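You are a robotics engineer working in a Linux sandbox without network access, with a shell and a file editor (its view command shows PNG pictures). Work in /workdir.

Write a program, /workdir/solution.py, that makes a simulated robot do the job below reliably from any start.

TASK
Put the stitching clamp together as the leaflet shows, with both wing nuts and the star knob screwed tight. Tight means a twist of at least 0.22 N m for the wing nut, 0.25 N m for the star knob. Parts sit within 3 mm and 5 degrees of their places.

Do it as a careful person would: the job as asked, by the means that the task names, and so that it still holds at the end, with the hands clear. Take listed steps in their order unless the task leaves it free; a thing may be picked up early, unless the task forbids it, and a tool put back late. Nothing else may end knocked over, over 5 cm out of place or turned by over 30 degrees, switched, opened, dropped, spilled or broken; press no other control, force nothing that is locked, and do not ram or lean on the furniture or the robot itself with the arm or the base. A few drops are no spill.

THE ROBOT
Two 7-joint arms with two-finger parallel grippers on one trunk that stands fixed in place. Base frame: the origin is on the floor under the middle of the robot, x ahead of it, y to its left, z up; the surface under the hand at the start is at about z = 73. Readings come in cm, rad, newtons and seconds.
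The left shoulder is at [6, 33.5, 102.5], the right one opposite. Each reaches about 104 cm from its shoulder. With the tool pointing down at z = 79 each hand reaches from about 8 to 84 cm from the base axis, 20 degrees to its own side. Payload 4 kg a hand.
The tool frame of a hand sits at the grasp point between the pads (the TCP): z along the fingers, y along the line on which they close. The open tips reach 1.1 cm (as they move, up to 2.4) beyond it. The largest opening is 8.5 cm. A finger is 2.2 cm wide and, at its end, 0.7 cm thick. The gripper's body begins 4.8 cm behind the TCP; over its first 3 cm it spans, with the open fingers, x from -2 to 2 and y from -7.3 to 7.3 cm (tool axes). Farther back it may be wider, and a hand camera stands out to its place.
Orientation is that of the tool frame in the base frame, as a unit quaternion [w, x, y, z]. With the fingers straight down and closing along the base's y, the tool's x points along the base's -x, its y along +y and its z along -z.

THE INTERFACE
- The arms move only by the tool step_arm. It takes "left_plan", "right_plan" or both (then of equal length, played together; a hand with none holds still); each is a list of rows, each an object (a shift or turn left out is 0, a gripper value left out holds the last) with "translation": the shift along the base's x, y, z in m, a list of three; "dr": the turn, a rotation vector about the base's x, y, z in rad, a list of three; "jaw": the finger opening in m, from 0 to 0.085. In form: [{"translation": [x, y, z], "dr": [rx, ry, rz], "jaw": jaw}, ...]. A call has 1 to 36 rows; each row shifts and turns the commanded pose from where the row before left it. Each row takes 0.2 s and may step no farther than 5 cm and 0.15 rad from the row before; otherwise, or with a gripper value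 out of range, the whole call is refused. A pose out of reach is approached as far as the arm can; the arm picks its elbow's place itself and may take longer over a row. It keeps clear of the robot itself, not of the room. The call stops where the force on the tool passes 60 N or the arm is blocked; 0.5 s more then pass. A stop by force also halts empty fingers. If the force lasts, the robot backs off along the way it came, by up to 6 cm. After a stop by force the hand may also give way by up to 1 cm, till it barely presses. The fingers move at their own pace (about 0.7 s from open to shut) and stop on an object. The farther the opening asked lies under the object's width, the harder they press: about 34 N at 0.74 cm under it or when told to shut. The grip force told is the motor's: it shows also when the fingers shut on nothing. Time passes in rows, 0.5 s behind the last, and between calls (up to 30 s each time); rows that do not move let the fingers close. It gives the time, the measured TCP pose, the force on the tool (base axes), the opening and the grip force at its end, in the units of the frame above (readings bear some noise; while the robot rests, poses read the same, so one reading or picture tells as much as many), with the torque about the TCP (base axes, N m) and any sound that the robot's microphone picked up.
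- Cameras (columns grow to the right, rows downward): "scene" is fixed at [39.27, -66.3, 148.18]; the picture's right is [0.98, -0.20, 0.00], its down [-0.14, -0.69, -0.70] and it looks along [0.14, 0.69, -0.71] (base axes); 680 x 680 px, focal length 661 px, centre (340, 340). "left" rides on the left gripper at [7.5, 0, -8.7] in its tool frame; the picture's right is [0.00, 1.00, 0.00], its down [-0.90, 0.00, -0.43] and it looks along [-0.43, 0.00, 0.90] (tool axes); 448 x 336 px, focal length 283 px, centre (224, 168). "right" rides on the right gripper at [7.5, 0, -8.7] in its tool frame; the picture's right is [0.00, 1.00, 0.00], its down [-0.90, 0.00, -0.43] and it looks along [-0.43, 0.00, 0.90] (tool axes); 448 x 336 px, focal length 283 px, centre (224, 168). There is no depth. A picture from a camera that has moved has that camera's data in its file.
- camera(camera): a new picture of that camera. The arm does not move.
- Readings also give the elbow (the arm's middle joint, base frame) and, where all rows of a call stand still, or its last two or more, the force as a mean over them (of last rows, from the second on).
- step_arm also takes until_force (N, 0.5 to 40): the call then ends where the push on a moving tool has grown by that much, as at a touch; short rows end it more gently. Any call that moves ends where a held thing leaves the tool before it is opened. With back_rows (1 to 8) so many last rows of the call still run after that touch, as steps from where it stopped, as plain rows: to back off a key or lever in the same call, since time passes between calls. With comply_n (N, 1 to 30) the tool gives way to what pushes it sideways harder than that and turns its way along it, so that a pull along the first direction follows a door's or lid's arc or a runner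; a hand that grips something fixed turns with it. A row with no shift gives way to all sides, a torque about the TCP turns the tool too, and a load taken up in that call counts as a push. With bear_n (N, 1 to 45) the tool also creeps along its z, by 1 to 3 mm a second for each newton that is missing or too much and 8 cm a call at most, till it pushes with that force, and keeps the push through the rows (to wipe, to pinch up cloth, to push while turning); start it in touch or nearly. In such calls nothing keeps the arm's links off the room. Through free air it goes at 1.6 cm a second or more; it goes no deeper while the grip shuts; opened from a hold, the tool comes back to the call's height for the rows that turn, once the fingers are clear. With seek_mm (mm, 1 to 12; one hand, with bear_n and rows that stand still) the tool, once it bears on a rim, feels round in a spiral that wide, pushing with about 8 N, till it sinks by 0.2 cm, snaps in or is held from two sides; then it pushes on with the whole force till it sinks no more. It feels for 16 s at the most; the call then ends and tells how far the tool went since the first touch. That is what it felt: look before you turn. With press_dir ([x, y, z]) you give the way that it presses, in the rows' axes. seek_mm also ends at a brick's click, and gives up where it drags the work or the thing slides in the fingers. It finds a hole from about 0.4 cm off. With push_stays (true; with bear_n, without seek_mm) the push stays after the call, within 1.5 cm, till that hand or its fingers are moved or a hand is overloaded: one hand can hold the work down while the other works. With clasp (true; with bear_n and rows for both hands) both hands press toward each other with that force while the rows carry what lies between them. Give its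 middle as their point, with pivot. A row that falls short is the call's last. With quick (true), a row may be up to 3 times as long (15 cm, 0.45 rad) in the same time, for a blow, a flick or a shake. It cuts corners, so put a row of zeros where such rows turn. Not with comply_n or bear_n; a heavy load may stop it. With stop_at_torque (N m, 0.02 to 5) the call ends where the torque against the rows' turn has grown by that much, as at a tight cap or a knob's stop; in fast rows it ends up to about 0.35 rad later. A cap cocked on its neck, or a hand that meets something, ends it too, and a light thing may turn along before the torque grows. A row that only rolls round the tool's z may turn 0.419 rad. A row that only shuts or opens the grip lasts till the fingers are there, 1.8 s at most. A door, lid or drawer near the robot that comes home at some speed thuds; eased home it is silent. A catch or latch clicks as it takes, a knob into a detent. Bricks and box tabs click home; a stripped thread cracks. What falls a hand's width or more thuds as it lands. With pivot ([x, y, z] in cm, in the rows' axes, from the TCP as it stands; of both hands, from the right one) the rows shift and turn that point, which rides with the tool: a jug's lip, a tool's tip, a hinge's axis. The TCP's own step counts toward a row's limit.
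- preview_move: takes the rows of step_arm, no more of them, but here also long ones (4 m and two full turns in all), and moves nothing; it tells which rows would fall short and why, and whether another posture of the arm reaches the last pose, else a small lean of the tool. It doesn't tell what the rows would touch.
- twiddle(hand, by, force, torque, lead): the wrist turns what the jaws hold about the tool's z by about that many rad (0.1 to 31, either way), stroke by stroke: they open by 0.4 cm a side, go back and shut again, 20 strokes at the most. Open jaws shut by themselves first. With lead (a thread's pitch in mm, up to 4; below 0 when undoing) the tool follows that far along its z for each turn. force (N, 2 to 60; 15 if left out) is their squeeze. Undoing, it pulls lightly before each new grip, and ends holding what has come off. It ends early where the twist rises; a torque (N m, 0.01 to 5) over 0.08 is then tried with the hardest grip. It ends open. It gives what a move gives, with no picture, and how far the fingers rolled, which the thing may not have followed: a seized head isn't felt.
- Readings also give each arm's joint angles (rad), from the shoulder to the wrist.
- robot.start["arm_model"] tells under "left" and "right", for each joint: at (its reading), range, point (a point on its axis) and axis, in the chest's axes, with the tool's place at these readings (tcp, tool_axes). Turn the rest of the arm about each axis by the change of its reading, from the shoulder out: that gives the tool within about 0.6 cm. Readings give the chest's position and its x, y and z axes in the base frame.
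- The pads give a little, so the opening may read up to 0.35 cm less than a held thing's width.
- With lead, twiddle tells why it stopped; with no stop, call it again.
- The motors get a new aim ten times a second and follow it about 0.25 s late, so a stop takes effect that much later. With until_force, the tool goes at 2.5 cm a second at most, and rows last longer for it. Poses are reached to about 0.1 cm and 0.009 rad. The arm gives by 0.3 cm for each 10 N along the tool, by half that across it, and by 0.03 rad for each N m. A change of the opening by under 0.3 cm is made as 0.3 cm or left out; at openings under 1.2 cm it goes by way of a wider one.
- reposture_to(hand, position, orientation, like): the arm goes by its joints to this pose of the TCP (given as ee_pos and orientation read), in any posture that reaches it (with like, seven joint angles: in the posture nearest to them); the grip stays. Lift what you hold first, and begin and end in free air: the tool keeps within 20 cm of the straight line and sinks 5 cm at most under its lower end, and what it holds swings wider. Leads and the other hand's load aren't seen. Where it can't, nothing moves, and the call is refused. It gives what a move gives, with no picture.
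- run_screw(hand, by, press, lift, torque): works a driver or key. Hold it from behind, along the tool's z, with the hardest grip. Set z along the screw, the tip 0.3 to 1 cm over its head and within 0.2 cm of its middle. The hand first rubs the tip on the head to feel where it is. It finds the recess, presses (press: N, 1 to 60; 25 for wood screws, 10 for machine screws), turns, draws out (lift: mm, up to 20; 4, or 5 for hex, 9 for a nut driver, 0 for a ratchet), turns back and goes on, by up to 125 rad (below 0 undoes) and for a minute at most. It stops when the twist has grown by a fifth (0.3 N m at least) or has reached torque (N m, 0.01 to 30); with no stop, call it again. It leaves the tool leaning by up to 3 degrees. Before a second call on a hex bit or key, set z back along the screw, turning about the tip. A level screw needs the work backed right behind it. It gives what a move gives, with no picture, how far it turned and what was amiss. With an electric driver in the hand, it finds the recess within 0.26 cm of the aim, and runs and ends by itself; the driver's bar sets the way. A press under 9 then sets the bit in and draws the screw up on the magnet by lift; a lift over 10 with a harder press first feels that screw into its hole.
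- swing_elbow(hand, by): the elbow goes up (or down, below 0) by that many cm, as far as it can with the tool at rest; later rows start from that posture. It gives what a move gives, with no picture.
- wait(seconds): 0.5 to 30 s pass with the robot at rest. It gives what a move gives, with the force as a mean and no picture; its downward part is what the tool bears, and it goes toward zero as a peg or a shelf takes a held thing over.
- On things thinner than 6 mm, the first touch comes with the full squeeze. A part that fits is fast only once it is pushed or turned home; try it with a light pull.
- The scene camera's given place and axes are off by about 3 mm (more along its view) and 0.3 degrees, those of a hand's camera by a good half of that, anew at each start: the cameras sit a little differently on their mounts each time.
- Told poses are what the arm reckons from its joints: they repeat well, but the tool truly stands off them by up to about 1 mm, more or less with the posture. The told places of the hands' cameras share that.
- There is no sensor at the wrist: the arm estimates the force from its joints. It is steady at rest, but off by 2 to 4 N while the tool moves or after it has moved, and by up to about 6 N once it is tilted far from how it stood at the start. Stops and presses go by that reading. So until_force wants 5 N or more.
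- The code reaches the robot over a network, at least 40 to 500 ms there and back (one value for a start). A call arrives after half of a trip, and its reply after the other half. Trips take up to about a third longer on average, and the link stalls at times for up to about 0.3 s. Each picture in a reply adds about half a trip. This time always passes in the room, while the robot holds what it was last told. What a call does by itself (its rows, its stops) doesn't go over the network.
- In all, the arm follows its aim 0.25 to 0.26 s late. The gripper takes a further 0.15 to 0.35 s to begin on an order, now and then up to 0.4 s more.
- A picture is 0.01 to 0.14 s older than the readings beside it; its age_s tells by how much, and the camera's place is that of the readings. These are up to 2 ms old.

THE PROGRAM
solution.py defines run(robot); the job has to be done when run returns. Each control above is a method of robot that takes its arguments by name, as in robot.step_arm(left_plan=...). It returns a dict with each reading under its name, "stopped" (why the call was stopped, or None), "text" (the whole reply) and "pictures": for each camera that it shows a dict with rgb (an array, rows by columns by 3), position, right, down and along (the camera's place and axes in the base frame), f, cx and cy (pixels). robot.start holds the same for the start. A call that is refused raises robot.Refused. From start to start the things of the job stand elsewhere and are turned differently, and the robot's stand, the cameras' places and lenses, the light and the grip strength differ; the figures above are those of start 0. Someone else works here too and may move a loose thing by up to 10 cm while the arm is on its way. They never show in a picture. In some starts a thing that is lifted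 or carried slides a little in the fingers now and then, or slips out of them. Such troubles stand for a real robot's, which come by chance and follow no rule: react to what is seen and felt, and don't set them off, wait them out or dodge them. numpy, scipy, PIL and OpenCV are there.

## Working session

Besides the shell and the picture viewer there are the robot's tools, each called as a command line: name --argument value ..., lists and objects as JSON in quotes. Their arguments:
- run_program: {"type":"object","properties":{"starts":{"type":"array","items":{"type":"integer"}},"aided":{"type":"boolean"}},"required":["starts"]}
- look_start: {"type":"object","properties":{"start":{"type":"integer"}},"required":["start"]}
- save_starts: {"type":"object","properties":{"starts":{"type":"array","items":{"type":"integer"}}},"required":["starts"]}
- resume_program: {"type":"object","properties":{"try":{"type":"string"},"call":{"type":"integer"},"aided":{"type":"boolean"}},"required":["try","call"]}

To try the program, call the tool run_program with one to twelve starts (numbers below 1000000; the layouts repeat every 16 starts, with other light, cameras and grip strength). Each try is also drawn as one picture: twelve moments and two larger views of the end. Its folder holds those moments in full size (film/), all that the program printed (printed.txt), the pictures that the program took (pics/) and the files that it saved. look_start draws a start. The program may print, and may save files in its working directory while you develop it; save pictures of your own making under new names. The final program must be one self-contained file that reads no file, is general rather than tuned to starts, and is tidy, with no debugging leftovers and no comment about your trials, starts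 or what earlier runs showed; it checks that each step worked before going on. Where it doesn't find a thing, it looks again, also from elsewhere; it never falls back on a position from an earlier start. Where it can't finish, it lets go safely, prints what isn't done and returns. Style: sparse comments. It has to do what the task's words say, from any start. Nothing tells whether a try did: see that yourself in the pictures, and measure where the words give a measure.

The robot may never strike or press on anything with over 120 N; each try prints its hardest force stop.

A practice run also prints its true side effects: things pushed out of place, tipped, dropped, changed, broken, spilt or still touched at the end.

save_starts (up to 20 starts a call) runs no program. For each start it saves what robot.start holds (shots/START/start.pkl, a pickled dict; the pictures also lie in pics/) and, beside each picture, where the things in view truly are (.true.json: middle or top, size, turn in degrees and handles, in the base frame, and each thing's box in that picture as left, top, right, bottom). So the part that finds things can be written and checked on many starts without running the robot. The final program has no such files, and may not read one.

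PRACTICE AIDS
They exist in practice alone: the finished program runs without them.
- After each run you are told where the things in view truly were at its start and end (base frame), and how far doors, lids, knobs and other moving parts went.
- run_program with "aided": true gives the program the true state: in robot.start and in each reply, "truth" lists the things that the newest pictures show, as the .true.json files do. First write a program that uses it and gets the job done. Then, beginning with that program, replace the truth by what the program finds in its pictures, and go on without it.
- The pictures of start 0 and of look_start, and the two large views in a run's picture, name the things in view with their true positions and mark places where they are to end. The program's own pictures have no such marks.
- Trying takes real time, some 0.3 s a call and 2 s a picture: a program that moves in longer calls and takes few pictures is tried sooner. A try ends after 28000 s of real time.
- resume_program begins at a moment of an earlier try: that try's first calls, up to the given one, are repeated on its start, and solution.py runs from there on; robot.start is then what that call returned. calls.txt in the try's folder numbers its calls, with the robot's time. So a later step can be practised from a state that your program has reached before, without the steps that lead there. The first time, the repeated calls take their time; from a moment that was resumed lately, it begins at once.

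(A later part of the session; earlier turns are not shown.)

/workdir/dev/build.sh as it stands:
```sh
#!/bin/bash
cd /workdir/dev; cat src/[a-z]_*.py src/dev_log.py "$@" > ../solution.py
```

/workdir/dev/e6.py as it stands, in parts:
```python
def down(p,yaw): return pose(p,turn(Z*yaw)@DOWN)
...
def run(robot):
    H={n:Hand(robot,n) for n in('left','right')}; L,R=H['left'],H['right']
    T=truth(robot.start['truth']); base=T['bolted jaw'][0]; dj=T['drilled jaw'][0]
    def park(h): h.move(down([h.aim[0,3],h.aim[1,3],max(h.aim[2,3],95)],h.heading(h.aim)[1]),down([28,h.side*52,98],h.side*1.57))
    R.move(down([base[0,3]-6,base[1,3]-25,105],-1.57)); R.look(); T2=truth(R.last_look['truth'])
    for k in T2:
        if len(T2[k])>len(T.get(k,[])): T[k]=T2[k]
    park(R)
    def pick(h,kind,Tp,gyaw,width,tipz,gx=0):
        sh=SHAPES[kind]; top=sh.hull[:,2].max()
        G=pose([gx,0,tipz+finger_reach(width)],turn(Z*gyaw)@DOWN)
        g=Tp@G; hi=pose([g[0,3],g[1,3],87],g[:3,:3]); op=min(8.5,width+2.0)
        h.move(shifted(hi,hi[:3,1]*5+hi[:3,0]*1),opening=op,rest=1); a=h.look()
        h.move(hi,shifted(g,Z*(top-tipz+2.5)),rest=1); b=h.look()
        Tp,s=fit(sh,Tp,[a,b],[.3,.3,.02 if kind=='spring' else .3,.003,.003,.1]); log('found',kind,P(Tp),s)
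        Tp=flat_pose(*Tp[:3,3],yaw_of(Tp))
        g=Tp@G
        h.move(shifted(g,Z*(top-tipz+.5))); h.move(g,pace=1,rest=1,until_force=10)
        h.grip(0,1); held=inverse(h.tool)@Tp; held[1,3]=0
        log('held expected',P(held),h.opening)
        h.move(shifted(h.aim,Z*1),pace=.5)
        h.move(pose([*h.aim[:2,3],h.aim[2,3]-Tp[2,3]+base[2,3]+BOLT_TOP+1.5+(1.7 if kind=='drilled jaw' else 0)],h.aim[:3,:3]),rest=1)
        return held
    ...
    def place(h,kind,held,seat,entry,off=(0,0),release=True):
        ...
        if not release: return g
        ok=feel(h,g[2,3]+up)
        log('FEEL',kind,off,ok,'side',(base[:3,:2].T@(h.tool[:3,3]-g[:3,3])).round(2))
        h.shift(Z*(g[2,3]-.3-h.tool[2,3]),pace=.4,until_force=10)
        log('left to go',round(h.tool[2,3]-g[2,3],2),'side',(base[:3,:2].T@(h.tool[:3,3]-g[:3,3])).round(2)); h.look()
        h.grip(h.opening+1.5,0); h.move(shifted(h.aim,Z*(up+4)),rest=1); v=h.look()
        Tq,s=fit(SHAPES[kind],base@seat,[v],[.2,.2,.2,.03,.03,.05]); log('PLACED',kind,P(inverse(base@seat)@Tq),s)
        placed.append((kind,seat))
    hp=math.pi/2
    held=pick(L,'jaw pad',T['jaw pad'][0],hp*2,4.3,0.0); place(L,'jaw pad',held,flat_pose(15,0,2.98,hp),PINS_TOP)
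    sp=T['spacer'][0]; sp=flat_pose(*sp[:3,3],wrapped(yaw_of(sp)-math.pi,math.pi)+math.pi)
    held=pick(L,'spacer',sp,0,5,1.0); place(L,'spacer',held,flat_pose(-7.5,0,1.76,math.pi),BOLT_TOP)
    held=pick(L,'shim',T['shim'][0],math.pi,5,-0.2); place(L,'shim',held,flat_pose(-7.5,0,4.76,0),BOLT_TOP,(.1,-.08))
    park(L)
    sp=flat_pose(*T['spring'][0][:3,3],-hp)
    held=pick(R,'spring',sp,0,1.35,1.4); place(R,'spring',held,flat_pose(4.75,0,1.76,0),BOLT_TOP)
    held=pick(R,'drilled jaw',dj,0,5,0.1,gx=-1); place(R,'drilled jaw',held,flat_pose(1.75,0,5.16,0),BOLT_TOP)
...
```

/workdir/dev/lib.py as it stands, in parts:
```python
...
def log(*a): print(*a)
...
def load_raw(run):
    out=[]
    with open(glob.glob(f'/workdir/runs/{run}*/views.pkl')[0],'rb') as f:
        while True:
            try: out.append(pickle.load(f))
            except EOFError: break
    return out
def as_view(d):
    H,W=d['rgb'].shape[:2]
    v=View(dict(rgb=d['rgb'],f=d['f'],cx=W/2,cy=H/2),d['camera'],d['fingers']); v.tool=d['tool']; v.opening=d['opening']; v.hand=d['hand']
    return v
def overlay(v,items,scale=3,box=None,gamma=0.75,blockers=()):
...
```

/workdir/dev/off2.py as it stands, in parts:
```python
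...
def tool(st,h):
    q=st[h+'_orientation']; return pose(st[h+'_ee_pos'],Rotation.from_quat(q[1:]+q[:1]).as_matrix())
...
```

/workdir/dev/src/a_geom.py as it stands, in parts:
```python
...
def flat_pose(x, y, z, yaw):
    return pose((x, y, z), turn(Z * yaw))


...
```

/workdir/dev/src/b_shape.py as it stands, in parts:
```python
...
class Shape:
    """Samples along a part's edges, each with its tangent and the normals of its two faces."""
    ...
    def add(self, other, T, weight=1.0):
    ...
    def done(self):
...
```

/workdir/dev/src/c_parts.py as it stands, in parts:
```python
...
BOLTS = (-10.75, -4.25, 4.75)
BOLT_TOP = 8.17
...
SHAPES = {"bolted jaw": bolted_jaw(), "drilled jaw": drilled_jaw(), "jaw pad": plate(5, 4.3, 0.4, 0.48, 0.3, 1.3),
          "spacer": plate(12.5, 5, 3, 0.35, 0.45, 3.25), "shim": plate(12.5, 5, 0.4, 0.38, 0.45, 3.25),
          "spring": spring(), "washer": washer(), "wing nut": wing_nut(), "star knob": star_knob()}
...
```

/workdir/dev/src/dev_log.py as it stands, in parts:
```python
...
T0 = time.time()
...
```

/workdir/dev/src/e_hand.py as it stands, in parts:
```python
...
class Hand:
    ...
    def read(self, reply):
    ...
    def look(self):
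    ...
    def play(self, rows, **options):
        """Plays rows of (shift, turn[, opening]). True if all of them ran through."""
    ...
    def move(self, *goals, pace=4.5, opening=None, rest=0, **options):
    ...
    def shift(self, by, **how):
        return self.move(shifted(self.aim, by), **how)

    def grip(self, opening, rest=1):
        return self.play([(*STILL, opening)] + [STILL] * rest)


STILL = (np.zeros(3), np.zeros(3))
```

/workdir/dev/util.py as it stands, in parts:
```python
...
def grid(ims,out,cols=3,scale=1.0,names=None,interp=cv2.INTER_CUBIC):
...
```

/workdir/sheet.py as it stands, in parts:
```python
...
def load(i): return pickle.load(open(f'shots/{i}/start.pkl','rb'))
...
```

```bash
cd /workdir/runs; for r in 007_start2 007_start7; do echo == $r; grep -v '^    ' $r/log.txt | cut -c1-200 | head -36; done;  echo == 4; grep -v '^    ' 007_start4/log.txt | grep -v -E 'held|single|seat z' | cut -c1-250; tail -14 007_start4/log.txt | grep '^    ' | cut -c1-250
```

```text
== 007_start2
found jaw pad [33.10 27.07 75.35 y-90.2 t0.1] 0.8857680186832105
held expected [0.01 0.00 2.17 y0.3 t179.7] 4.29
  held [-0.01 0.00 2.18 y0.2 t179.8] 0.84
  held [-0.01 0.01 2.18 y0.3 t179.8] 0.84
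  single [46.53 0.25 74.53 y-90.2 t0.0] 0.92
  single [46.54 0.25 74.51 y-90.2 t0.0] 0.87
base [46.53 0.25 74.53 y-90.2 t0.0] 0.9044710826588346
seat z 79.69370255200143 entry z 80.06370255200143
  touch depth 0.25
FEEL jaw pad (0, 0) True side [0.02 0.05]
left to go 0.11 side [0.04 0.05]
PLACED jaw pad [0.01 -0.03 0.01 y0.4 t0.3] 0.7797324789615863
found spacer [55.14 31.29 74.43 y157.1 t0.2] 0.8266156096346168
held expected [-0.10 0.00 3.08 y-179.5 t179.9] 4.99
  held [-0.13 0.01 3.07 y-179.5 t179.8] 0.74
  held [-0.09 0.01 3.07 y-179.5 t179.9] 0.72
  single [46.44 0.31 74.53 y-90.3 t0.0] 0.66
  single [46.38 0.12 74.48 y-90.2 t0.0] 0.6
base [46.40 0.21 74.43 y-90.2 t0.0] 0.6239658828572686
seat z 79.2538541525008 entry z 85.66385415250079
  touch depth 0.02
  circle 0.12 sank 0.0
  circle 0.18 sank 0.01
  circle 0.24 sank -0.01
  circle 0.3 sank 0.0
FEEL spacer (0, 0) False side [0.1  0.36]
left to go 6.34 side [0.09 0.36]
PLACED spacer [0.25 -0.09 -0.28 y1.4 t0.9] 0.3139369961876494
found shim [42.09 27.08 75.32 y-90.2 t0.3] 0.8805927971261546
held expected [0.13 0.00 1.90 y-0.2 t179.8] 4.99
  held [0.11 0.01 1.92 y-0.2 t179.9] 0.86
  held [0.11 0.01 1.92 y-0.2 t179.8] 0.88
  single [46.43 0.08 74.42 y-89.3 t0.0] 0.42
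  single [46.39 0.21 74.48 y-90.4 t0.0] 0.36
base [46.40 0.10 74.51 y-89.6 t0.0] 0.3695083676824754
seat z 81.19001047415743 entry z 84.60001047415743
== 007_start7
found jaw pad [36.81 31.17 75.28 y-89.0 t0.1] 0.9433874554658361
held expected [0.01 0.00 2.25 y0.1 t179.7] 4.29
  held [-0.01 -0.00 2.25 y-0.0 t179.8] 0.86
  held [-0.01 -0.01 2.25 y0.0 t179.8] 0.85
  single [50.71 4.59 74.43 y-89.0 t0.0] 0.93
  single [50.71 4.59 74.40 y-89.1 t0.0] 0.86
base [50.71 4.59 74.42 y-89.0 t0.1] 0.9080126005152167
seat z 79.65715806320043 entry z 80.02715806320043
  touch depth 0.27
FEEL jaw pad (0, 0) True side [0.03 0.  ]
left to go 0.04 side [0.06 0.05]
PLACED jaw pad [0.06 -0.06 0.00 y0.2 t2.2] 0.8156527795338745
found spacer [58.89 38.14 74.37 y-109.1 t0.2] 0.7984517430704822
held expected [-0.07 0.00 3.05 y179.9 t179.6] 4.99
  held [-0.10 0.01 3.05 y-179.8 t179.6] 0.79
  held [-0.08 0.01 3.05 y-179.8 t179.7] 0.79
  single [50.62 4.43 74.45 y-88.4 t0.0] 0.65
  single [50.61 4.51 74.39 y-88.4 t0.0] 0.63
base [50.61 4.46 74.41 y-88.4 t0.0] 0.6475563692920944
seat z 79.2133588145693 entry z 85.6233588145693
  touch depth 0.03
  circle 0.12 sank 0.0
  circle 0.18 sank 0.01
  circle 0.24 sank 0.01
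  circle 0.3 sank 0.0
FEEL spacer (0, 0) False side [0.17 0.25]
left to go 6.37 side [0.04 0.22]
PLACED spacer [0.33 0.54 -0.05 y0.1 t3.3] 0.3465449457577954
found shim [45.79 31.31 75.25 y-89.0 t0.3] 0.9344413849472033
held expected [0.02 0.00 1.83 y0.1 t179.9] 4.99
  held [0.01 -0.00 1.84 y-0.1 t179.8] 0.84
  held [0.00 -0.00 1.84 y-0.1 t179.7] 0.87
  single [50.65 4.52 74.43 y-89.2 t0.0] 0.35
  single [50.61 4.48 74.43 y-88.2 t0.0] 0.38
base [50.63 4.43 74.45 y-88.5 t0.0] 0.3722001860093542
seat z 81.05209677762842 entry z 84.46209677762842
== 4
found jaw pad [38.34 33.35 75.32 y-90.9 t0.0] 0.9133088504859807
base [51.32 6.34 74.48 y-90.9 t0.0] 0.8769255092093119
  touch depth 0.27
FEEL jaw pad (0, 0) True side [ 0.04 -0.02]
left to go 0.09 side [ 0.05 -0.01]
PLACED jaw pad [-0.01 -0.04 0.02 y0.6 t0.4] 0.7676798192394501
found spacer [59.85 34.30 74.43 y104.4 t0.0] 0.8059691688478657
base [51.36 6.38 74.50 y-90.9 t0.1] 0.8739427778861847
  touch depth 0.56
FEEL spacer (0, 0) True side [ 0.02 -0.03]
left to go -0.02 side [0.02 0.04]
PLACED spacer [0.08 -0.01 -0.27 y0.0 t1.0] 0.7451623707584795
found shim [47.34 33.18 75.31 y-90.9 t0.2] 0.9286816291872305
base [51.36 6.35 74.51 y-91.1 t0.0] 0.7741074268872618
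  touch depth 0.04
  circle 0.12 sank 0.19
FEEL shim (0.1, -0.08) True side [ 0.12 -0.04]
left to go 0.12 side [ 0.14 -0.1 ]
PLACED shim [0.12 -0.10 0.07 y0.2 t0.6] 0.8529177839584122
found spring [33.42 -22.87 74.51 y-90.4 t0.0] 0.792707153507604
base [51.23 6.18 74.48 y-91.0 t0.1] 0.7595333231181809
  touch depth 0.61
FEEL spring (0, 0) True side [-0.06  0.04]
left to go 0.04 side [-0.05  0.01]
PLACED spring [0.18 -0.03 -0.04 y-0.1 t1.9] 0.6932352559308217
found drilled jaw [40.36 6.76 76.96 y-91.1 t0.1] 0.9571611556817117
base [51.22 6.19 74.53 y-91.2 t0.1] 0.8794306946666864
  touch depth 0.55
FEEL drilled jaw (0, 0) True side [-0.03  0.  ]
left to go 0.06 side [-0.06  0.03]
PLACED drilled jaw [-0.08 0.02 0.09 y-0.0 t0.0] 0.880915232574102
found washer [37.47 -15.13 75.42 y-91.0 t0.0] 0.9306587580779545
base [51.26 6.17 74.49 y-90.9 t0.1] 0.7741002206930583
  touch depth 0.49
FEEL washer (0, 0) True side [-0.1   0.02]
left to go 0.45 side [-0.09  0.03]
PLACED washer [0.04 0.03 -0.14 y0.0 t0.9] 0.6672340958203271
found washer [37.37 -20.68 75.32 y-91.0 t0.0] 0.9287935671544088
base [51.24 6.22 74.56 y-91.1 t0.1] 0.791113520283317
  touch depth 0.07
  circle 0.12 sank 0.27
FEEL washer (0, 0.12) True side [0.01 0.17]
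left to go 0.36 side [0.03 0.08]
PLACED washer [0.10 -0.01 -0.17 y-0.0 t0.2] 0.6537396879389339
found washer [37.27 -26.17 75.32 y-91.0 t0.0] 0.9172887000138296
base [51.26 6.25 74.59 y-91.1 t0.0] 0.7501463069537405
  touch depth 0.54
FEEL washer (0, 0) True side [-0.02 -0.02]
left to go 0.36 side [-0.03  0.01]
PLACED washer [0.09 -0.03 -0.11 y-0.0 t1.0] 0.7541633755926702
found wing nut [43.04 -25.47 74.50 y-17.7 t0.0] 0.8478212637927169
base [51.26 6.22 74.56 y-91.0 t0.1] 0.7697651926003897
NUT touch depth 0.2867855420174408
TRUTH [('bolted', [51.3, 6.3, 78.6], -91.0, [74.5, 82.6]), ('wing n', [51.4, 10.5, 83.4], -34.0, [82.4, 84.4]), ('wing n', [32.3, -8.3, 75.5], -146.0, [74.5, 76.5])]
depth 0.36678554201743907
TRUTH [('bolted', [51.3, 6.2, 78.6], -91.0, [74.5, 82.6]), ('wing n', [51.3, 10.5, 83.4], 122.0, [82.4, 84.4]), ('wing n', [32.3, -8.3, 75.5], -146.0, [74.5, 76.5])]
PULL depth 0.3767855420174442
TRUTH [('bolted', [51.1, 6.4, 78.6], -90.0, [74.5, 82.6]), ('wing n', [51.2, 10.6, 83.4], 122.0, [82.4, 84.4]), ('wing n', [32.3, -8.3, 75.5], -146.0, [74.5, 76.5])]
real 471.12024879455566
    231.0 r n8 [51.27 10.55 85.05] e[-0.12  0.08  0.27] q7 1.62 w1.51 19.7 F[0.9 0.1 3.1] Tz-0.06 {'until_force': 5} stopped in row 8 (right hand): the force on the tool changed by as much as  
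    view 53
    231.8 r n1 [51.28 10.55 85.05] e[0.01 0.   0.15] q7 1.62 w1.51 19.3 F[-0.3  0.8  4.8] Tz-0.08   
    236.3 r n9 [51.37 10.39 84.97] e[ 0.1  -0.16  0.14] q7 -1.37 w1.51 20.1 F[2.  0.8 3.2] Tz-0.1 {'stop_at_torque': 0.2}  
    view 54
    238.2 r n6 [51.21 10.53 84.96] e[-0.06 -0.02 -0.47] q7 -1.37 w1.51 19.6 F[-1.1  1.   1. ] Tz-0.12 {'until_force': 5} stopped in row 6 (right hand): the force on the tool changed by as much as  
    view 55
```

```bash
cd /workdir/dev && sed -n 24,62p ../runs/007_start7/log.txt | cut -c1-150; cat > t1.py <<'EOF'
from lib import *
ims=[]
A=Shape(1).add(SHAPES['bolted jaw'],np.eye(4)).add(SHAPES['jaw pad'],flat_pose(15,0,2.98,math.pi/2)).done()
for r,b in(('007_start2',flat_pose(46.53,.25,74.53,math.radians(-90.2))),('007_start7',flat_pose(50.71,4.59,74.42,math.radians(-89)))):
    D=load_raw(r)
    for i in(9,10):
        v=as_view(D[i]); ims.append(overlay(v,[(A,b)],2))
grid(ims,'../v/a.png',2)
EOF
python3 t1.py
```

```text
    24.9 l n2 [ 50.97 -10.4   87.36] e[-0.02  0.01  0.02] q7 -0.61 w4.29 42.1 F[-1.3 -1.2  0.5] Tz-0.03   
seat z 79.65715806320043 entry z 80.02715806320043
    26.3 l n3 [ 50.97 -10.45  80.32] e[-0.02 -0.04 -0.01] q7 -0.60 w4.29 42.7 F[-1.1 -1.3 -0.3] Tz0.12   
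    29.0 l n8 [ 50.99 -10.44  79.76] e[ 0.   -0.03  0.28] q7 -0.60 w4.29 42.4 F[-0.4 -1.5  0.9] Tz0.25 {'until_force': 5} stopped in row 8 (left hand)
  touch depth 0.27
FEEL jaw pad (0, 0) True side [0.03 0.  ]
    30.2 l n2 [ 51.04 -10.47  79.7 ] e[ 0.05 -0.03  0.34] q7 -0.60 w4.29 43.1 F[-0.9 -0.4  5.2] Tz0.25 {'until_force': 10}  
left to go 0.04 side [0.06 0.05]
    view 5
    32.4 l n1 [ 51.04 -10.47  79.7 ] e[ 0.05 -0.03  0.34] q7 -0.60 w5.85 0.1 F[ 0.2 -1.8 -0.6] Tz0.22   
    33.5 l n2 [ 50.95 -10.37  83.7 ] e[-0.04  0.07 -0.03] q7 -0.61 w5.85 0.0 F[-0.3 -0.8 -0.2] Tz0.2   
    view 6
PLACED jaw pad [0.06 -0.06 0.00 y0.2 t2.2] 0.8156527795338745
    37.5 l n13 [63.94 37.59 86.91] e[-0.01  0.07 -0.09] q7 -0.82 w7.05 0.1 F[-0.4 -1.  -0.1] Tz0.18   
    view 7
    39.6 l n5 [58.83 38.25 81.98] e[-0.07  0.05 -0.1 ] q7 -0.73 w7.05 0.0 F[-0.3  0.3  0.3] Tz0.2   
    view 8
found spacer [58.89 38.14 74.37 y-109.1 t0.2] 0.7984517430704822
    41.1 l n1 [58.87 38.21 79.92] e[-0.02  0.07 -0.03] q7 -0.72 w7.05 0.0 F[-0.6 -1.7  0. ] Tz0.2   
    43.0 l n4 [58.88 38.24 77.38] e[-0.01  0.1  -0.07] q7 -0.70 w7.05 0.1 F[-0.6 -1.  -0.2] Tz0.28 {'until_force': 10}  
    45.1 l n2 [58.86 38.23 77.42] e[-0.03  0.09 -0.03] q7 -0.70 w4.99 42.6 F[-1.1 -0.5 -0.1] Tz0.18   
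held expected [-0.07 0.00 3.05 y179.9 t179.6] 4.99
    46.3 l n2 [58.81 38.22 78.4 ] e[-0.08  0.08 -0.05] q7 -0.71 w4.99 42.4 F[-1.3  0.3 -0.7] Tz0.0   
    47.8 l n4 [58.87 38.2  88.16] e[-0.02  0.06 -0.01] q7 -0.77 w4.99 42.4 F[-0.1 -0.9 -1.1] Tz0.09   
    51.7 l n13 [56.03 11.15 88.08] e[-0.06  0.06 -0.12] q7 0.59 w4.99 42.3 F[-1.  -1.5 -1.8] Tz0.08   
    view 9
    53.8 l n4 [45.04 11.05 88.05] e[-0.05  0.13 -0.09] q7 0.39 w4.99 42.6 F[ 0.1 -1.2 -0.5] Tz0.11   
    view 10
  held [-0.10 0.01 3.05 y-179.8 t179.6] 0.79
  held [-0.08 0.01 3.05 y-179.8 t179.7] 0.79
  single [50.62 4.43 74.45 y-88.4 t0.0] 0.65
  single [50.61 4.51 74.39 y-88.4 t0.0] 0.63
base [50.61 4.46 74.41 y-88.4 t0.0] 0.6475563692920944
    55.6 l n2 [50.33 11.98 88.03] e[-0.06  0.1  -0.11] q7 0.49 w4.99 42.7 F[-0.3  0.1 -0.8] Tz0.18   
seat z 79.2133588145693 entry z 85.6233588145693
    56.7 l n2 [50.36 11.97 85.85] e[-0.03  0.09 -0.07] q7 0.47 w4.99 42.0 F[-0.2 -0.9 -0.4] Tz0.18   
    58.1 l n3 [50.36 11.85 85.91] e[-0.06  0.07 -0.09] q7 0.47 w4.99 42.0 F[-1.4 -0.5 -0.8] Tz0.06   
    60.1 l n7 [50.37 11.87 85.59] e[-0.05  0.09  0.43] q7 0.47 w4.99 42.1 F[-0.4  0.3  0.3] Tz0.11 {'until_force': 5} stopped in row 6 (left hand): th
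  touch depth 0.03
```

View /workdir/v/a.png

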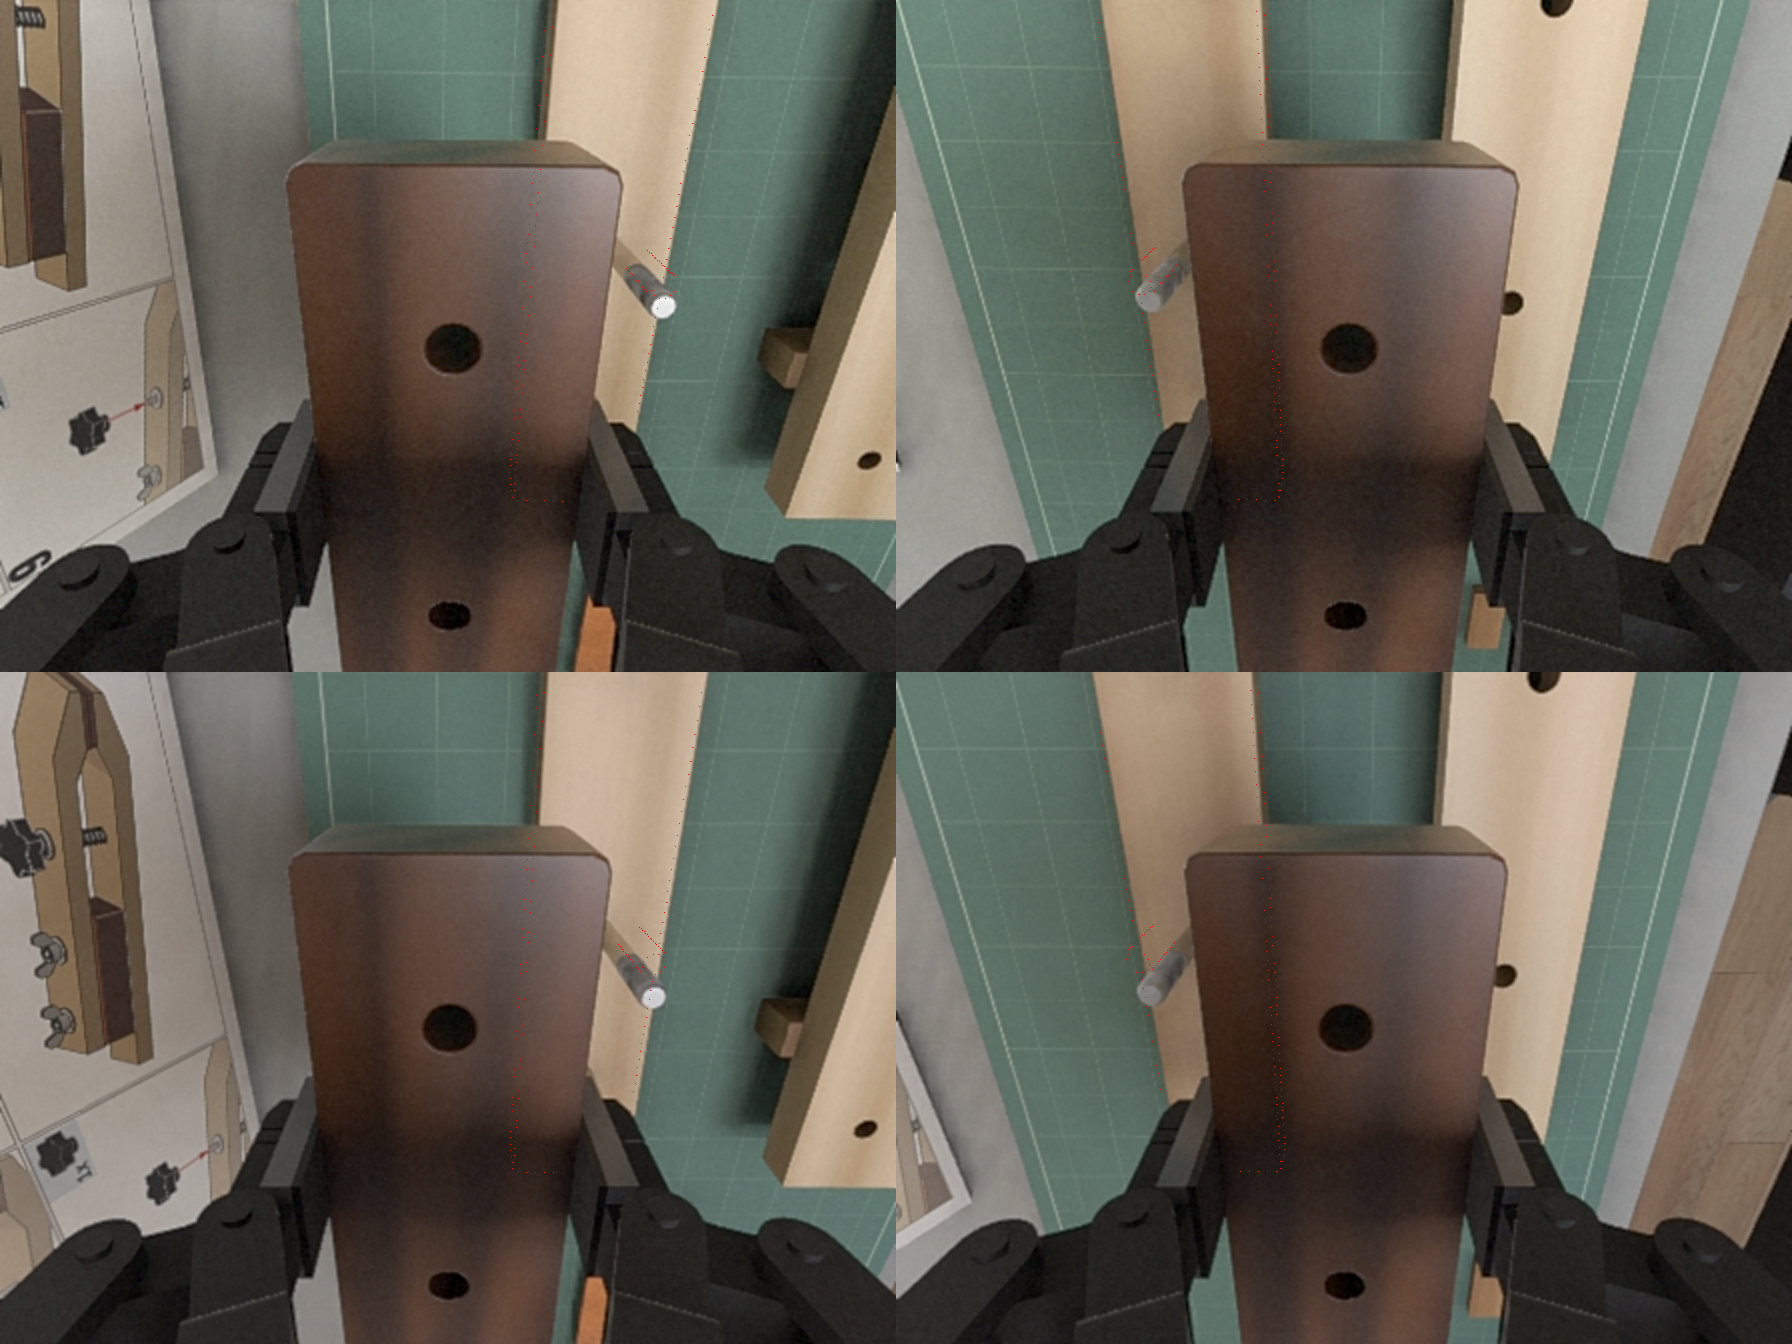

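```bash
cd /workdir/dev && tail -8 ../runs/007_start4/calls.txt && python3 - <<'EOF'
from lib import *
st=pickle.load(open('/workdir/shots/4/start.pkl','rb'))
cal={}
for n in('left','right'):
    h=Hand(types.SimpleNamespace(start=st),n); cal[n]=(h.mount.round(5).tolist(),h.camera_offset.round(4).tolist(),h.shoulder.round(2).tolist())
s=open('e6.py').read()
a=s.index("    H={n:Hand"); b=s.index("    def park")
s=s[:a]+f'''    H={{}}
    for n,(m,o,sh) in {cal!r}.items():
        h=H[n]=Hand.__new__(Hand); h.robot,h.name,h.side=robot,n,1 if n=='left' else -1
        h.read(robot.start); h.aim=h.tool; h.mount,h.camera_offset,h.shoulder=map(np.array,(m,o,sh))
    L,R=H['left'],H['right']; base=flat_pose(51.26,6.22,74.56,math.radians(-91))
'''+s[b:]
a=s.index("    R.move(down([base"); b=s.index("    def pick"); s=s[:a]+s[b:]
a=s.index("    hp=math.pi/2")
s=s[:a]+'''    hp=math.pi/2; h=R
    placed+=[('jaw pad',flat_pose(15,0,2.98,hp)),('spacer',flat_pose(-7.5,0,1.76,0)),('shim',flat_pose(-7.5,0,4.76,0)),('drilled jaw',flat_pose(1.75,0,5.16,0))]+[('washer',flat_pose(x,0,6.94,0)) for x in BOLTS]
    def tr():
        h.look(); log('TRUTH',[(t['name'][:6],t['centre'],t['yaw']) for t in h.last_look['truth'] if t['name'] in('wing nut','bolted clamp jaw','star knob') and t['centre'][2]>77])
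    def roll(a,dz=0,step=.41):
        n=math.ceil(abs(a)/step); return [(Z*dz/n,Z*a/n)]*n
    h.shift(Z*(84.97-h.tool[2,3]))
    for k in range(18):
        h.play([(*STILL,4.6)]+roll(math.pi)+[(*STILL,0)])
        ok=h.play(roll(-math.pi,-.0625),stop_at_torque=.15)
        log('stroke',k,h.stopped,h.torque)
        if k%4==0 or h.stopped: tr()
        if h.stopped: break
    for t in(.2,.3):
        h.play([(*STILL,0)]+roll(-.8,0,.04),stop_at_torque=t); log('tighten',t,h.stopped,h.torque,h.reply['text'][-400:]); tr()
    h.grip(4.6,0); h.shift(Z*6)
    held=pick(R,'star knob',flat_pose(59.3,-5.7,74.5,math.radians(109-180)),0,4.0,1.1); g=place(R,'star knob',held,flat_pose(BOLTS[2],0,7.14,1.0),BOLT_TOP,release=False)
    entry=g[2,3]+1.03
    h.shift(Z*(entry-.55-h.tool[2,3]),pace=.12,until_force=5); log('KNOB touch depth',entry-h.tool[2,3]); tr()
    h.shift(-Z*.15); h.play(roll(-3.6,-.07),stop_at_torque=.2); log('depth',entry-h.tool[2,3]); tr()
    for k in range(3):
        r=robot.twiddle(hand='right',by=20,force=20,torque=.35,lead=1.25); h.read(r); h.aim=h.tool
        log('TWIDDLE',r['clock'],h.tool[:3,3],h.stopped,{k:v for k,v in r.items() if not k.startswith(('left','right','chest','text','truth','pictures'))},r['text'][-500:]); tr()
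    h.grip(6,0); h.shift(Z*6); tr()
    log('real',time.time()-T0)
'''
open('e7.py','w').write(s)
EOF
./build.sh e7.py
```

```text
200 228.5 s step_arm
201 231.0 s step_arm
202 231.0 s camera
203 231.8 s step_arm
204 236.3 s step_arm
205 236.4 s camera
206 238.2 s step_arm
207 238.2 s camera
```

resume_program --try "runs/007_start4" --call 204 --aided true

```text
start 4: the program ran to its end; ended at 520 s after 55 calls; force stops 0; side effects: none; picture: runs/008_start4/film.png
truly, at the start (base frame, cm): bolted clamp jaw middle [51.4, 6.3, 78.6], turned -91.0 degrees; spacer block middle [59.9, 34.2, 76.0], turned -76.0 degrees; leather shim middle [47.3, 33.1, 75.5], turned -91.0 degrees; jaw pad middle [38.3, 33.3, 75.5], turned -91.0 degrees; clamp spring middle [33.4, -22.8, 76.2], turned -3.0 degrees; drilled clamp jaw middle [40.4, 6.8, 77.0], turned -91.0 degrees; clamp washer middle [37.5, -15.2, 75.4], turned -91.0 degrees; clamp washer middle [37.4, -20.7, 75.4], turned -91.0 degrees; wing nut middle [43.1, -25.5, 75.5], turned -18.0 degrees; wing nut middle [32.3, -8.3, 75.5], turned -146.0 degrees; star knob middle [59.3, -5.7, 75.7], turned 109.0 degrees; stitching clamp leaflet middle [77.9, -1.8, 86.3], turned -91.0 degrees; stitching clamp work board middle [47.3, 5.6, 74.9], turned -91.0 degrees
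truly, at the end (base frame, cm): bolted clamp jaw middle [52.1, 6.2, 78.6], turned -102.0 degrees; spacer block middle [53.7, 13.4, 77.8], turned -102.0 degrees; leather shim middle [53.7, 13.4, 79.5], turned -102.0 degrees; jaw pad middle [49.0, -8.6, 77.7], turned -11.0 degrees; drilled clamp jaw middle [51.7, 4.5, 79.8], turned -102.0 degrees; clamp washer middle [54.4, 16.7, 81.6], turned -102.0 degrees; clamp washer middle [53.0, 10.3, 81.6], turned -103.0 degrees; wing nut middle [53.0, 10.3, 82.9], turned 170.0 degrees; wing nut middle [32.3, -8.3, 75.5], turned -146.0 degrees; star knob middle [51.1, 1.5, 82.9], turned 114.0 degrees; stitching clamp work board middle [47.4, 5.6, 74.9], turned -91.0 degrees; stitching clamp leaflet middle [77.9, -1.8, 86.3], turned -91.0 degrees
```

```bash
cd /workdir/runs; grep -v -E '^    view|held|single' 008_start4/log.txt | sed -E 's/\{.the left.*//' | cut -c1-420 | grep -v -E '^(left|right|chest|clock|[a-z]*_)' | awk 'NR<12 || NR>36'
```

```text
    237.1 r n1 [51.36 10.41 84.95] e[ 0.    0.   -0.02] q7 -1.37 w1.51 19.2 F[1.9 0.7 3. ] Tz-0.14   
    242.7 r n10 [51.3  10.53 84.85] e[-0.06  0.12 -0.12] q7 0.85 w1.51 19.3 F[0.3 1.1 0.6] Tz-0.01   
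    245.5 r n8 [51.26 10.42 84.78] e[-0.1   0.01 -0.13] q7 -1.30 w1.51 20.2 F[ 1.5 -1.4  1. ] Tz-0.03 {'stop_at_torque': 0.15}  
stroke 0 None [ 0.06  0.13 -0.03]
TRUTH [('bolted', [51.2, 6.2, 78.6], -91.0), ('wing n', [51.2, 10.5, 83.3], -58.0)]
    250.4 r n10 [51.28 10.42 84.78] e[-0.08  0.01 -0.13] q7 0.84 w1.51 19.7 F[1.4 0.2 2.3] Tz-0.09   
    254.0 r n8 [51.2  10.53 84.73] e[-0.16  0.12 -0.11] q7 -1.31 w1.51 19.9 F[-0.3  2.1 -0.2] Tz-0.06 {'stop_at_torque': 0.15}  
stroke 1 None [ 0.14  0.2  -0.06]
    258.8 r n10 [51.31 10.43 84.75] e[-0.05  0.02 -0.09] q7 0.84 w1.51 20.3 F[-0.4  0.9  1.6] Tz0.05   
    262.4 r n8 [51.3  10.54 84.67] e[-0.06  0.13 -0.11] q7 -1.30 w1.51 19.9 F[-0.2  2.8  0. ] Tz-0.12 {'stop_at_torque': 0.15}  
stroke 2 None [ 0.3  -0.19 -0.12]
    318.1 r n10 [63.63 -3.   87.09] e[-0.07  0.13  0.09] q7 1.10 w6.08 0.1 F[0.8 0.2 0.1] Tz-0.27   
    319.8 r n5 [59.23 -5.61 81.65] e[-0.07  0.09  0.04] q7 0.97 w6.08 0.0 F[ 0.9 -1.8  1.6] Tz-0.09   
found star knob [59.33 -5.73 74.39 y-71.1 t0.2] 0.7472703729332707
    320.6 r n1 [59.29 -5.55 79.5 ] e[-0.04  0.18  0.  ] q7 0.96 w6.08 0.0 F[ 0.5 -1.5  1.3] Tz-0.09   
    322.2 r n3 [59.44 -5.6  78.38] e[0.11 0.13 0.66] q7 0.96 w6.08 0.1 F[ 1.9 -1.   1.4] Tz-0.15 {'until_force': 10} stopped in row 3 (right hand): the force on the tool changed by as much as  
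    324.1 r n2 [59.5  -5.65 78.45] e[ 0.06 -0.05  0.07] q7 0.96 w4.0 19.8 F[0.3 0.1 0.4] Tz-0.05   
    325.0 r n2 [59.49 -5.67 79.46] e[ 0.05 -0.07  0.08] q7 0.97 w4.0 19.7 F[ 1.  -0.6 -0.2] Tz-0.28   
    326.5 r n4 [59.47 -5.59 89.27] e[0.03 0.01 0.05] q7 1.03 w4.0 19.7 F[1.5 0.5 1.6] Tz-0.01   
    328.2 r n5 [51.07 -3.25 89.32] e[ 0.01 -0.04  0.07] q7 1.43 w4.0 19.8 F[0.6 1.1 0.1] Tz-0.03   
    329.4 r n3 [55.47  3.42 89.18] e[-0.   -0.04 -0.01] q7 1.50 w4.0 20.1 F[3.7 0.5 0.7] Tz-0.15   
base [51.15 6.15 74.54 y-91.7 t0.1] 0.8065616392665816
    330.7 r n2 [51.03  1.37 89.25] e[ 0.05 -0.1   0.06] q7 1.37 w4.0 19.6 F[1.2 1.2 0.8] Tz-0.03   
seat z 85.74409985912888 entry z 86.77409985912888
    331.6 r n2 [51.    1.46 87.13] e[ 0.02 -0.01  0.06] q7 1.36 w4.0 20.1 F[ 0.6 -0.3 -0.5] Tz0.03   
    334.0 r n8 [50.98  1.42 86.4 ] e[ 0.   -0.05  0.23] q7 1.35 w4.0 19.4 F[ 0.2 -0.2  2. ] Tz-0.04 {'until_force': 5} stopped in row 8 (right hand): the force on the tool changed by as much as  
KNOB touch depth 0.3740998591288758
TRUTH [('bolted', [51.1, 6.2, 78.6], -92.0), ('wing n', [51.2, 10.4, 82.9], -179.0), ('star k', [51.0, 1.4, 83.6], 145.0)]
    334.8 r n1 [50.97  1.42 86.4 ] e[-0.01  0.    0.15] q7 1.35 w4.0 19.7 F[-0.2 -0.7  4.2] Tz-0.04   
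    338.2 r n9 [51.03  1.4  86.32] e[ 0.05 -0.02  0.14] q7 -1.13 w4.0 19.9 F[-2.3 -2.3  3.1] Tz0.0 {'stop_at_torque': 0.2}  
depth 0.4540998591288883
TRUTH [('bolted', [51.1, 6.2, 78.6], -92.0), ('wing n', [51.3, 10.4, 82.9], -179.0), ('star k', [51.0, 1.4, 83.6], -61.0)]
TWIDDLE 401.7 [51.1   1.5  85.95] None {'stopped': None, 'clock': 401.7, 'fingers rolled': 14.312, 'strokes': 6} ft_elbow: [7.7, 33.89, 144.51]
fingers rolled: 14.312
strokes: 6
TRUTH [('bolted', [51.2, 6.3, 78.6], -92.0), ('wing n', [51.4, 10.5, 82.9], -179.0), ('star k', [51.1, 1.5, 83.3], -161.0)]
TWIDDLE 463.1 [51.07  1.5  85.71] None {'stopped': None, 'clock': 463.1, 'fingers rolled': 12.392, 'strokes': 5} w: [7.7, 33.89, 144.51]
fingers rolled: 12.392
strokes: 5
TRUTH [('bolted', [51.2, 6.3, 78.6], -92.0), ('wing n', [51.4, 10.5, 82.9], -179.0), ('star k', [51.1, 1.5, 83.0], -151.0)]
TWIDDLE 517.8 [51.05  1.55 85.71] the twist at the wrist rose to the torque asked for {'stopped': 'the twist at the wrist rose to the torque asked for', 'clock': 517.8, 'fingers rolled': 7.418, 'strokes': 5} 71]
fingers rolled: 7.418
strokes: 5
stopped: the twist at the wrist rose to the torque asked for
TRUTH [('bolted', [52.1, 6.2, 78.6], -102.0), ('wing n', [53.0, 10.3, 82.9], 170.0), ('star k', [51.1, 1.5, 82.9], 114.0)]
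    518.6 r n1 [51.05  1.55 85.7 ] e[ 0.    0.   -0.01] q7 -0.75 w6.01 0.0 F[2.1 0.5 1.2] Tz-0.14   
    519.6 r n2 [51.03  1.55 91.72] e[-0.02  0.    0.01] q7 -0.75 w6.01 0.0 F[ 1.  -0.8  1.1] Tz-0.18   
TRUTH [('bolted', [52.1, 6.2, 78.6], -102.0), ('wing n', [53.0, 10.3, 82.9], 170.0), ('star k', [51.1, 1.5, 82.9], 114.0)]
real 1478.1482124328613
```

```bash
cd /workdir/runs && grep -v -E '^    view|held|single' 008_start4/log.txt | sed -E 's/\{.the left.*//' | cut -c1-300 | grep -v -E '^(left|right|chest|clock|[a-z]*_)' | awk 'NR>=12 && NR<=36'; grep -A8 "^tighten" 008_start4/log.txt | cut -c1-400 | grep -v '^right\|^left\|^chest'; ls -la --time-style=full-iso 008_start4/ 008_start4/pics | head -30
```

```text
    267.0 r n10 [51.34 10.41 84.59] e[-0.02  0.   -0.19] q7 0.84 w1.51 19.8 F[ 3.3  1.8 -0.4] Tz-0.09   
    269.8 r n8 [51.3  10.5  84.55] e[-0.06  0.09 -0.17] q7 -1.30 w1.51 19.9 F[-0.9 -1.1 -0.6] Tz0.0 {'stop_at_torque': 0.15}  
stroke 3 None [ 0.58 -0.03  0.  ]
    275.3 r n10 [51.36 10.33 84.51] e[ 0.   -0.08 -0.21] q7 0.84 w1.51 19.8 F[1.  2.1 0.7] Tz-0.08   
    278.1 r n8 [51.32 10.44 84.43] e[-0.04  0.03 -0.23] q7 -1.31 w1.51 19.7 F[-2.2  1.6  1.2] Tz-0.11 {'stop_at_torque': 0.15}  
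stroke 4 None [ 0.01 -0.08 -0.11]
TRUTH [('bolted', [51.2, 6.1, 78.6], -91.0), ('wing n', [51.4, 10.4, 83.1], -58.0)]
    283.1 r n10 [51.36 10.32 84.48] e[ 0.   -0.09 -0.18] q7 0.84 w1.51 19.6 F[2.7 0.1 2.8] Tz-0.02   
    285.9 r n8 [51.33 10.43 84.42] e[-0.03  0.02 -0.17] q7 -1.30 w1.51 20.1 F[0.5 0.2 2.3] Tz-0.07 {'stop_at_torque': 0.15}  
stroke 5 None [-0.04  0.07 -0.07]
    291.2 r n10 [51.33 10.41 84.38] e[-0.03  0.   -0.22] q7 0.84 w1.51 20.4 F[1.2 2.4 0.2] Tz0.06   
    294.0 r n8 [51.27 10.4  84.3 ] e[-0.09 -0.01 -0.23] q7 -1.29 w1.51 19.7 F[-0.5 -0.1  1.6] Tz-0.11 {'stop_at_torque': 0.15}  
stroke 6 None [-0.02  0.17 -0.11]
    299.4 r n10 [51.28 10.38 84.33] e[-0.08 -0.03 -0.2 ] q7 0.84 w1.51 19.4 F[-1.4  2.3  2.3] Tz-0.16   
    300.8 r n8 [51.29 10.37 84.31] e[-0.07 -0.04 -0.16] q7 0.46 w1.51 19.8 F[0.2 0.6 1.5] Tz-0.02 {'stop_at_torque': 0.15} stopped in row 2 (right hand): the torque grew by the amount asked; the com 
stroke 7 stopped in row 2 (right hand): the torque grew by the amount asked; the commanded pose is now the measured one [ 0.25  0.15 -0.02]
TRUTH [('bolted', [51.2, 6.1, 78.6], -91.0), ('wing n', [51.3, 10.4, 82.9], -88.0)]
    306.3 r n21 [51.27 10.37 84.29] e[-0.02  0.   -0.02] q7 -0.26 w1.51 20.2 F[ 0.2 -3.9  1.2] Tz-0.06 {'stop_at_torque': 0.2}  
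tighten 0.2 None [ 0.21  0.   -0.06] 4, 0.0]
TRUTH [('bolted', [51.2, 6.1, 78.6], -91.0), ('wing n', [51.3, 10.4, 82.9], -134.0)]
    311.1 r n21 [51.26 10.41 84.27] e[-0.03  0.04 -0.04] q7 -0.99 w1.51 19.8 F[1.1 1.2 0.6] Tz-0.1 {'stop_at_torque': 0.3}  
tighten 0.3 None [-0.04 -0.05 -0.1 ] .006, 0.001]
TRUTH [('bolted', [51.2, 6.2, 78.6], -91.0), ('wing n', [51.3, 10.4, 82.9], -179.0)]
    312.6 r n1 [51.26 10.41 84.27] e[-0.03  0.04 -0.04] q7 -0.99 w4.57 0.1 F[0.7 1.  0.6] Tz-0.12   
    314.4 r n2 [51.36 10.38 90.31] e[0.07 0.01 0.  ] q7 -0.96 w4.57 0.1 F[ 0.   1.8 -1. ] Tz-0.1   
tighten 0.2 None [ 0.21  0.   -0.06] 4, 0.0]
--
tighten 0.3 None [-0.04 -0.05 -0.1 ] .006, 0.001]
008_start4/:
total 7788
drwxr-xr-x  4 agent agent    4096 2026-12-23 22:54:32.654371765 +0000 .
drwxr-xr-x 12 agent agent    4096 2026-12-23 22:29:30.390316859 +0000 ..
-rw-r--r--  1 agent agent    5099 1970-01-01 00:00:00.000000000 +0000 calls.txt
drwxr-xr-x  2 agent agent    4096 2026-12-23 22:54:32.642371765 +0000 film
-rw-r--r--  1 agent agent 1085011 1970-01-01 00:00:00.000000000 +0000 film.png
-rw-r--r--  1 agent agent    9322 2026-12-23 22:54:09.618370923 +0000 log.txt
drwxr-xr-x  2 agent agent    4096 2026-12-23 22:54:09.599073254 +0000 pics
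-rw-r--r--  1 agent agent       0 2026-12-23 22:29:30.930859870 +0000 printed.txt
-rw-r--r--  1 agent agent   29966 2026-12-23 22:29:30.397323581 +0000 solution.py
-rw-r--r--  1 agent agent 6813135 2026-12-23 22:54:09.614370923 +0000 views.pkl

008_start4/pics:
total 3416
drwxr-xr-x 2 agent agent   4096 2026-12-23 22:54:09.599073254 +0000 .
drwxr-xr-x 4 agent agent   4096 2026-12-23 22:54:32.654371765 +0000 ..
-rw-r--r-- 1 agent agent    198 1970-01-01 00:00:00.000000000 +0000 242_right.json
-rw-r--r-- 1 agent agent 225308 1970-01-01 00:00:00.000000000 +0000 242_right.png
-rw-r--r-- 1 agent agent    197 1970-01-01 00:00:00.000000000 +0000 253_right.json
-rw-r--r-- 1 agent agent 223987 1970-01-01 00:00:00.000000000 +0000 253_right.png
-rw-r--r-- 1 agent agent    196 1970-01-01 00:00:00.000000000 +0000 261_right.json
-rw-r--r-- 1 agent agent 214680 1970-01-01 00:00:00.000000000 +0000 261_right.png
-rw-r--r-- 1 agent agent    195 1970-01-01 00:00:00.000000000 +0000 263_right.json
-rw-r--r-- 1 agent agent 229441 1970-01-01 00:00:00.000000000 +0000 263_right.png
-rw-r--r-- 1 agent agent    197 1970-01-01 00:00:00.000000000 +0000 266_right.json
-rw-r--r-- 1 agent agent 212260 1970-01-01 00:00:00.000000000 +0000 266_right.png
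-rw-r--r-- 1 agent agent    193 1970-01-01 00:00:00.000000000 +0000 270_right.json
-rw-r--r-- 1 agent agent 233022 1970-01-01 00:00:00.000000000 +0000 270_right.png
-rw-r--r-- 1 agent agent    196 1970-01-01 00:00:00.000000000 +0000 272_right.json
```

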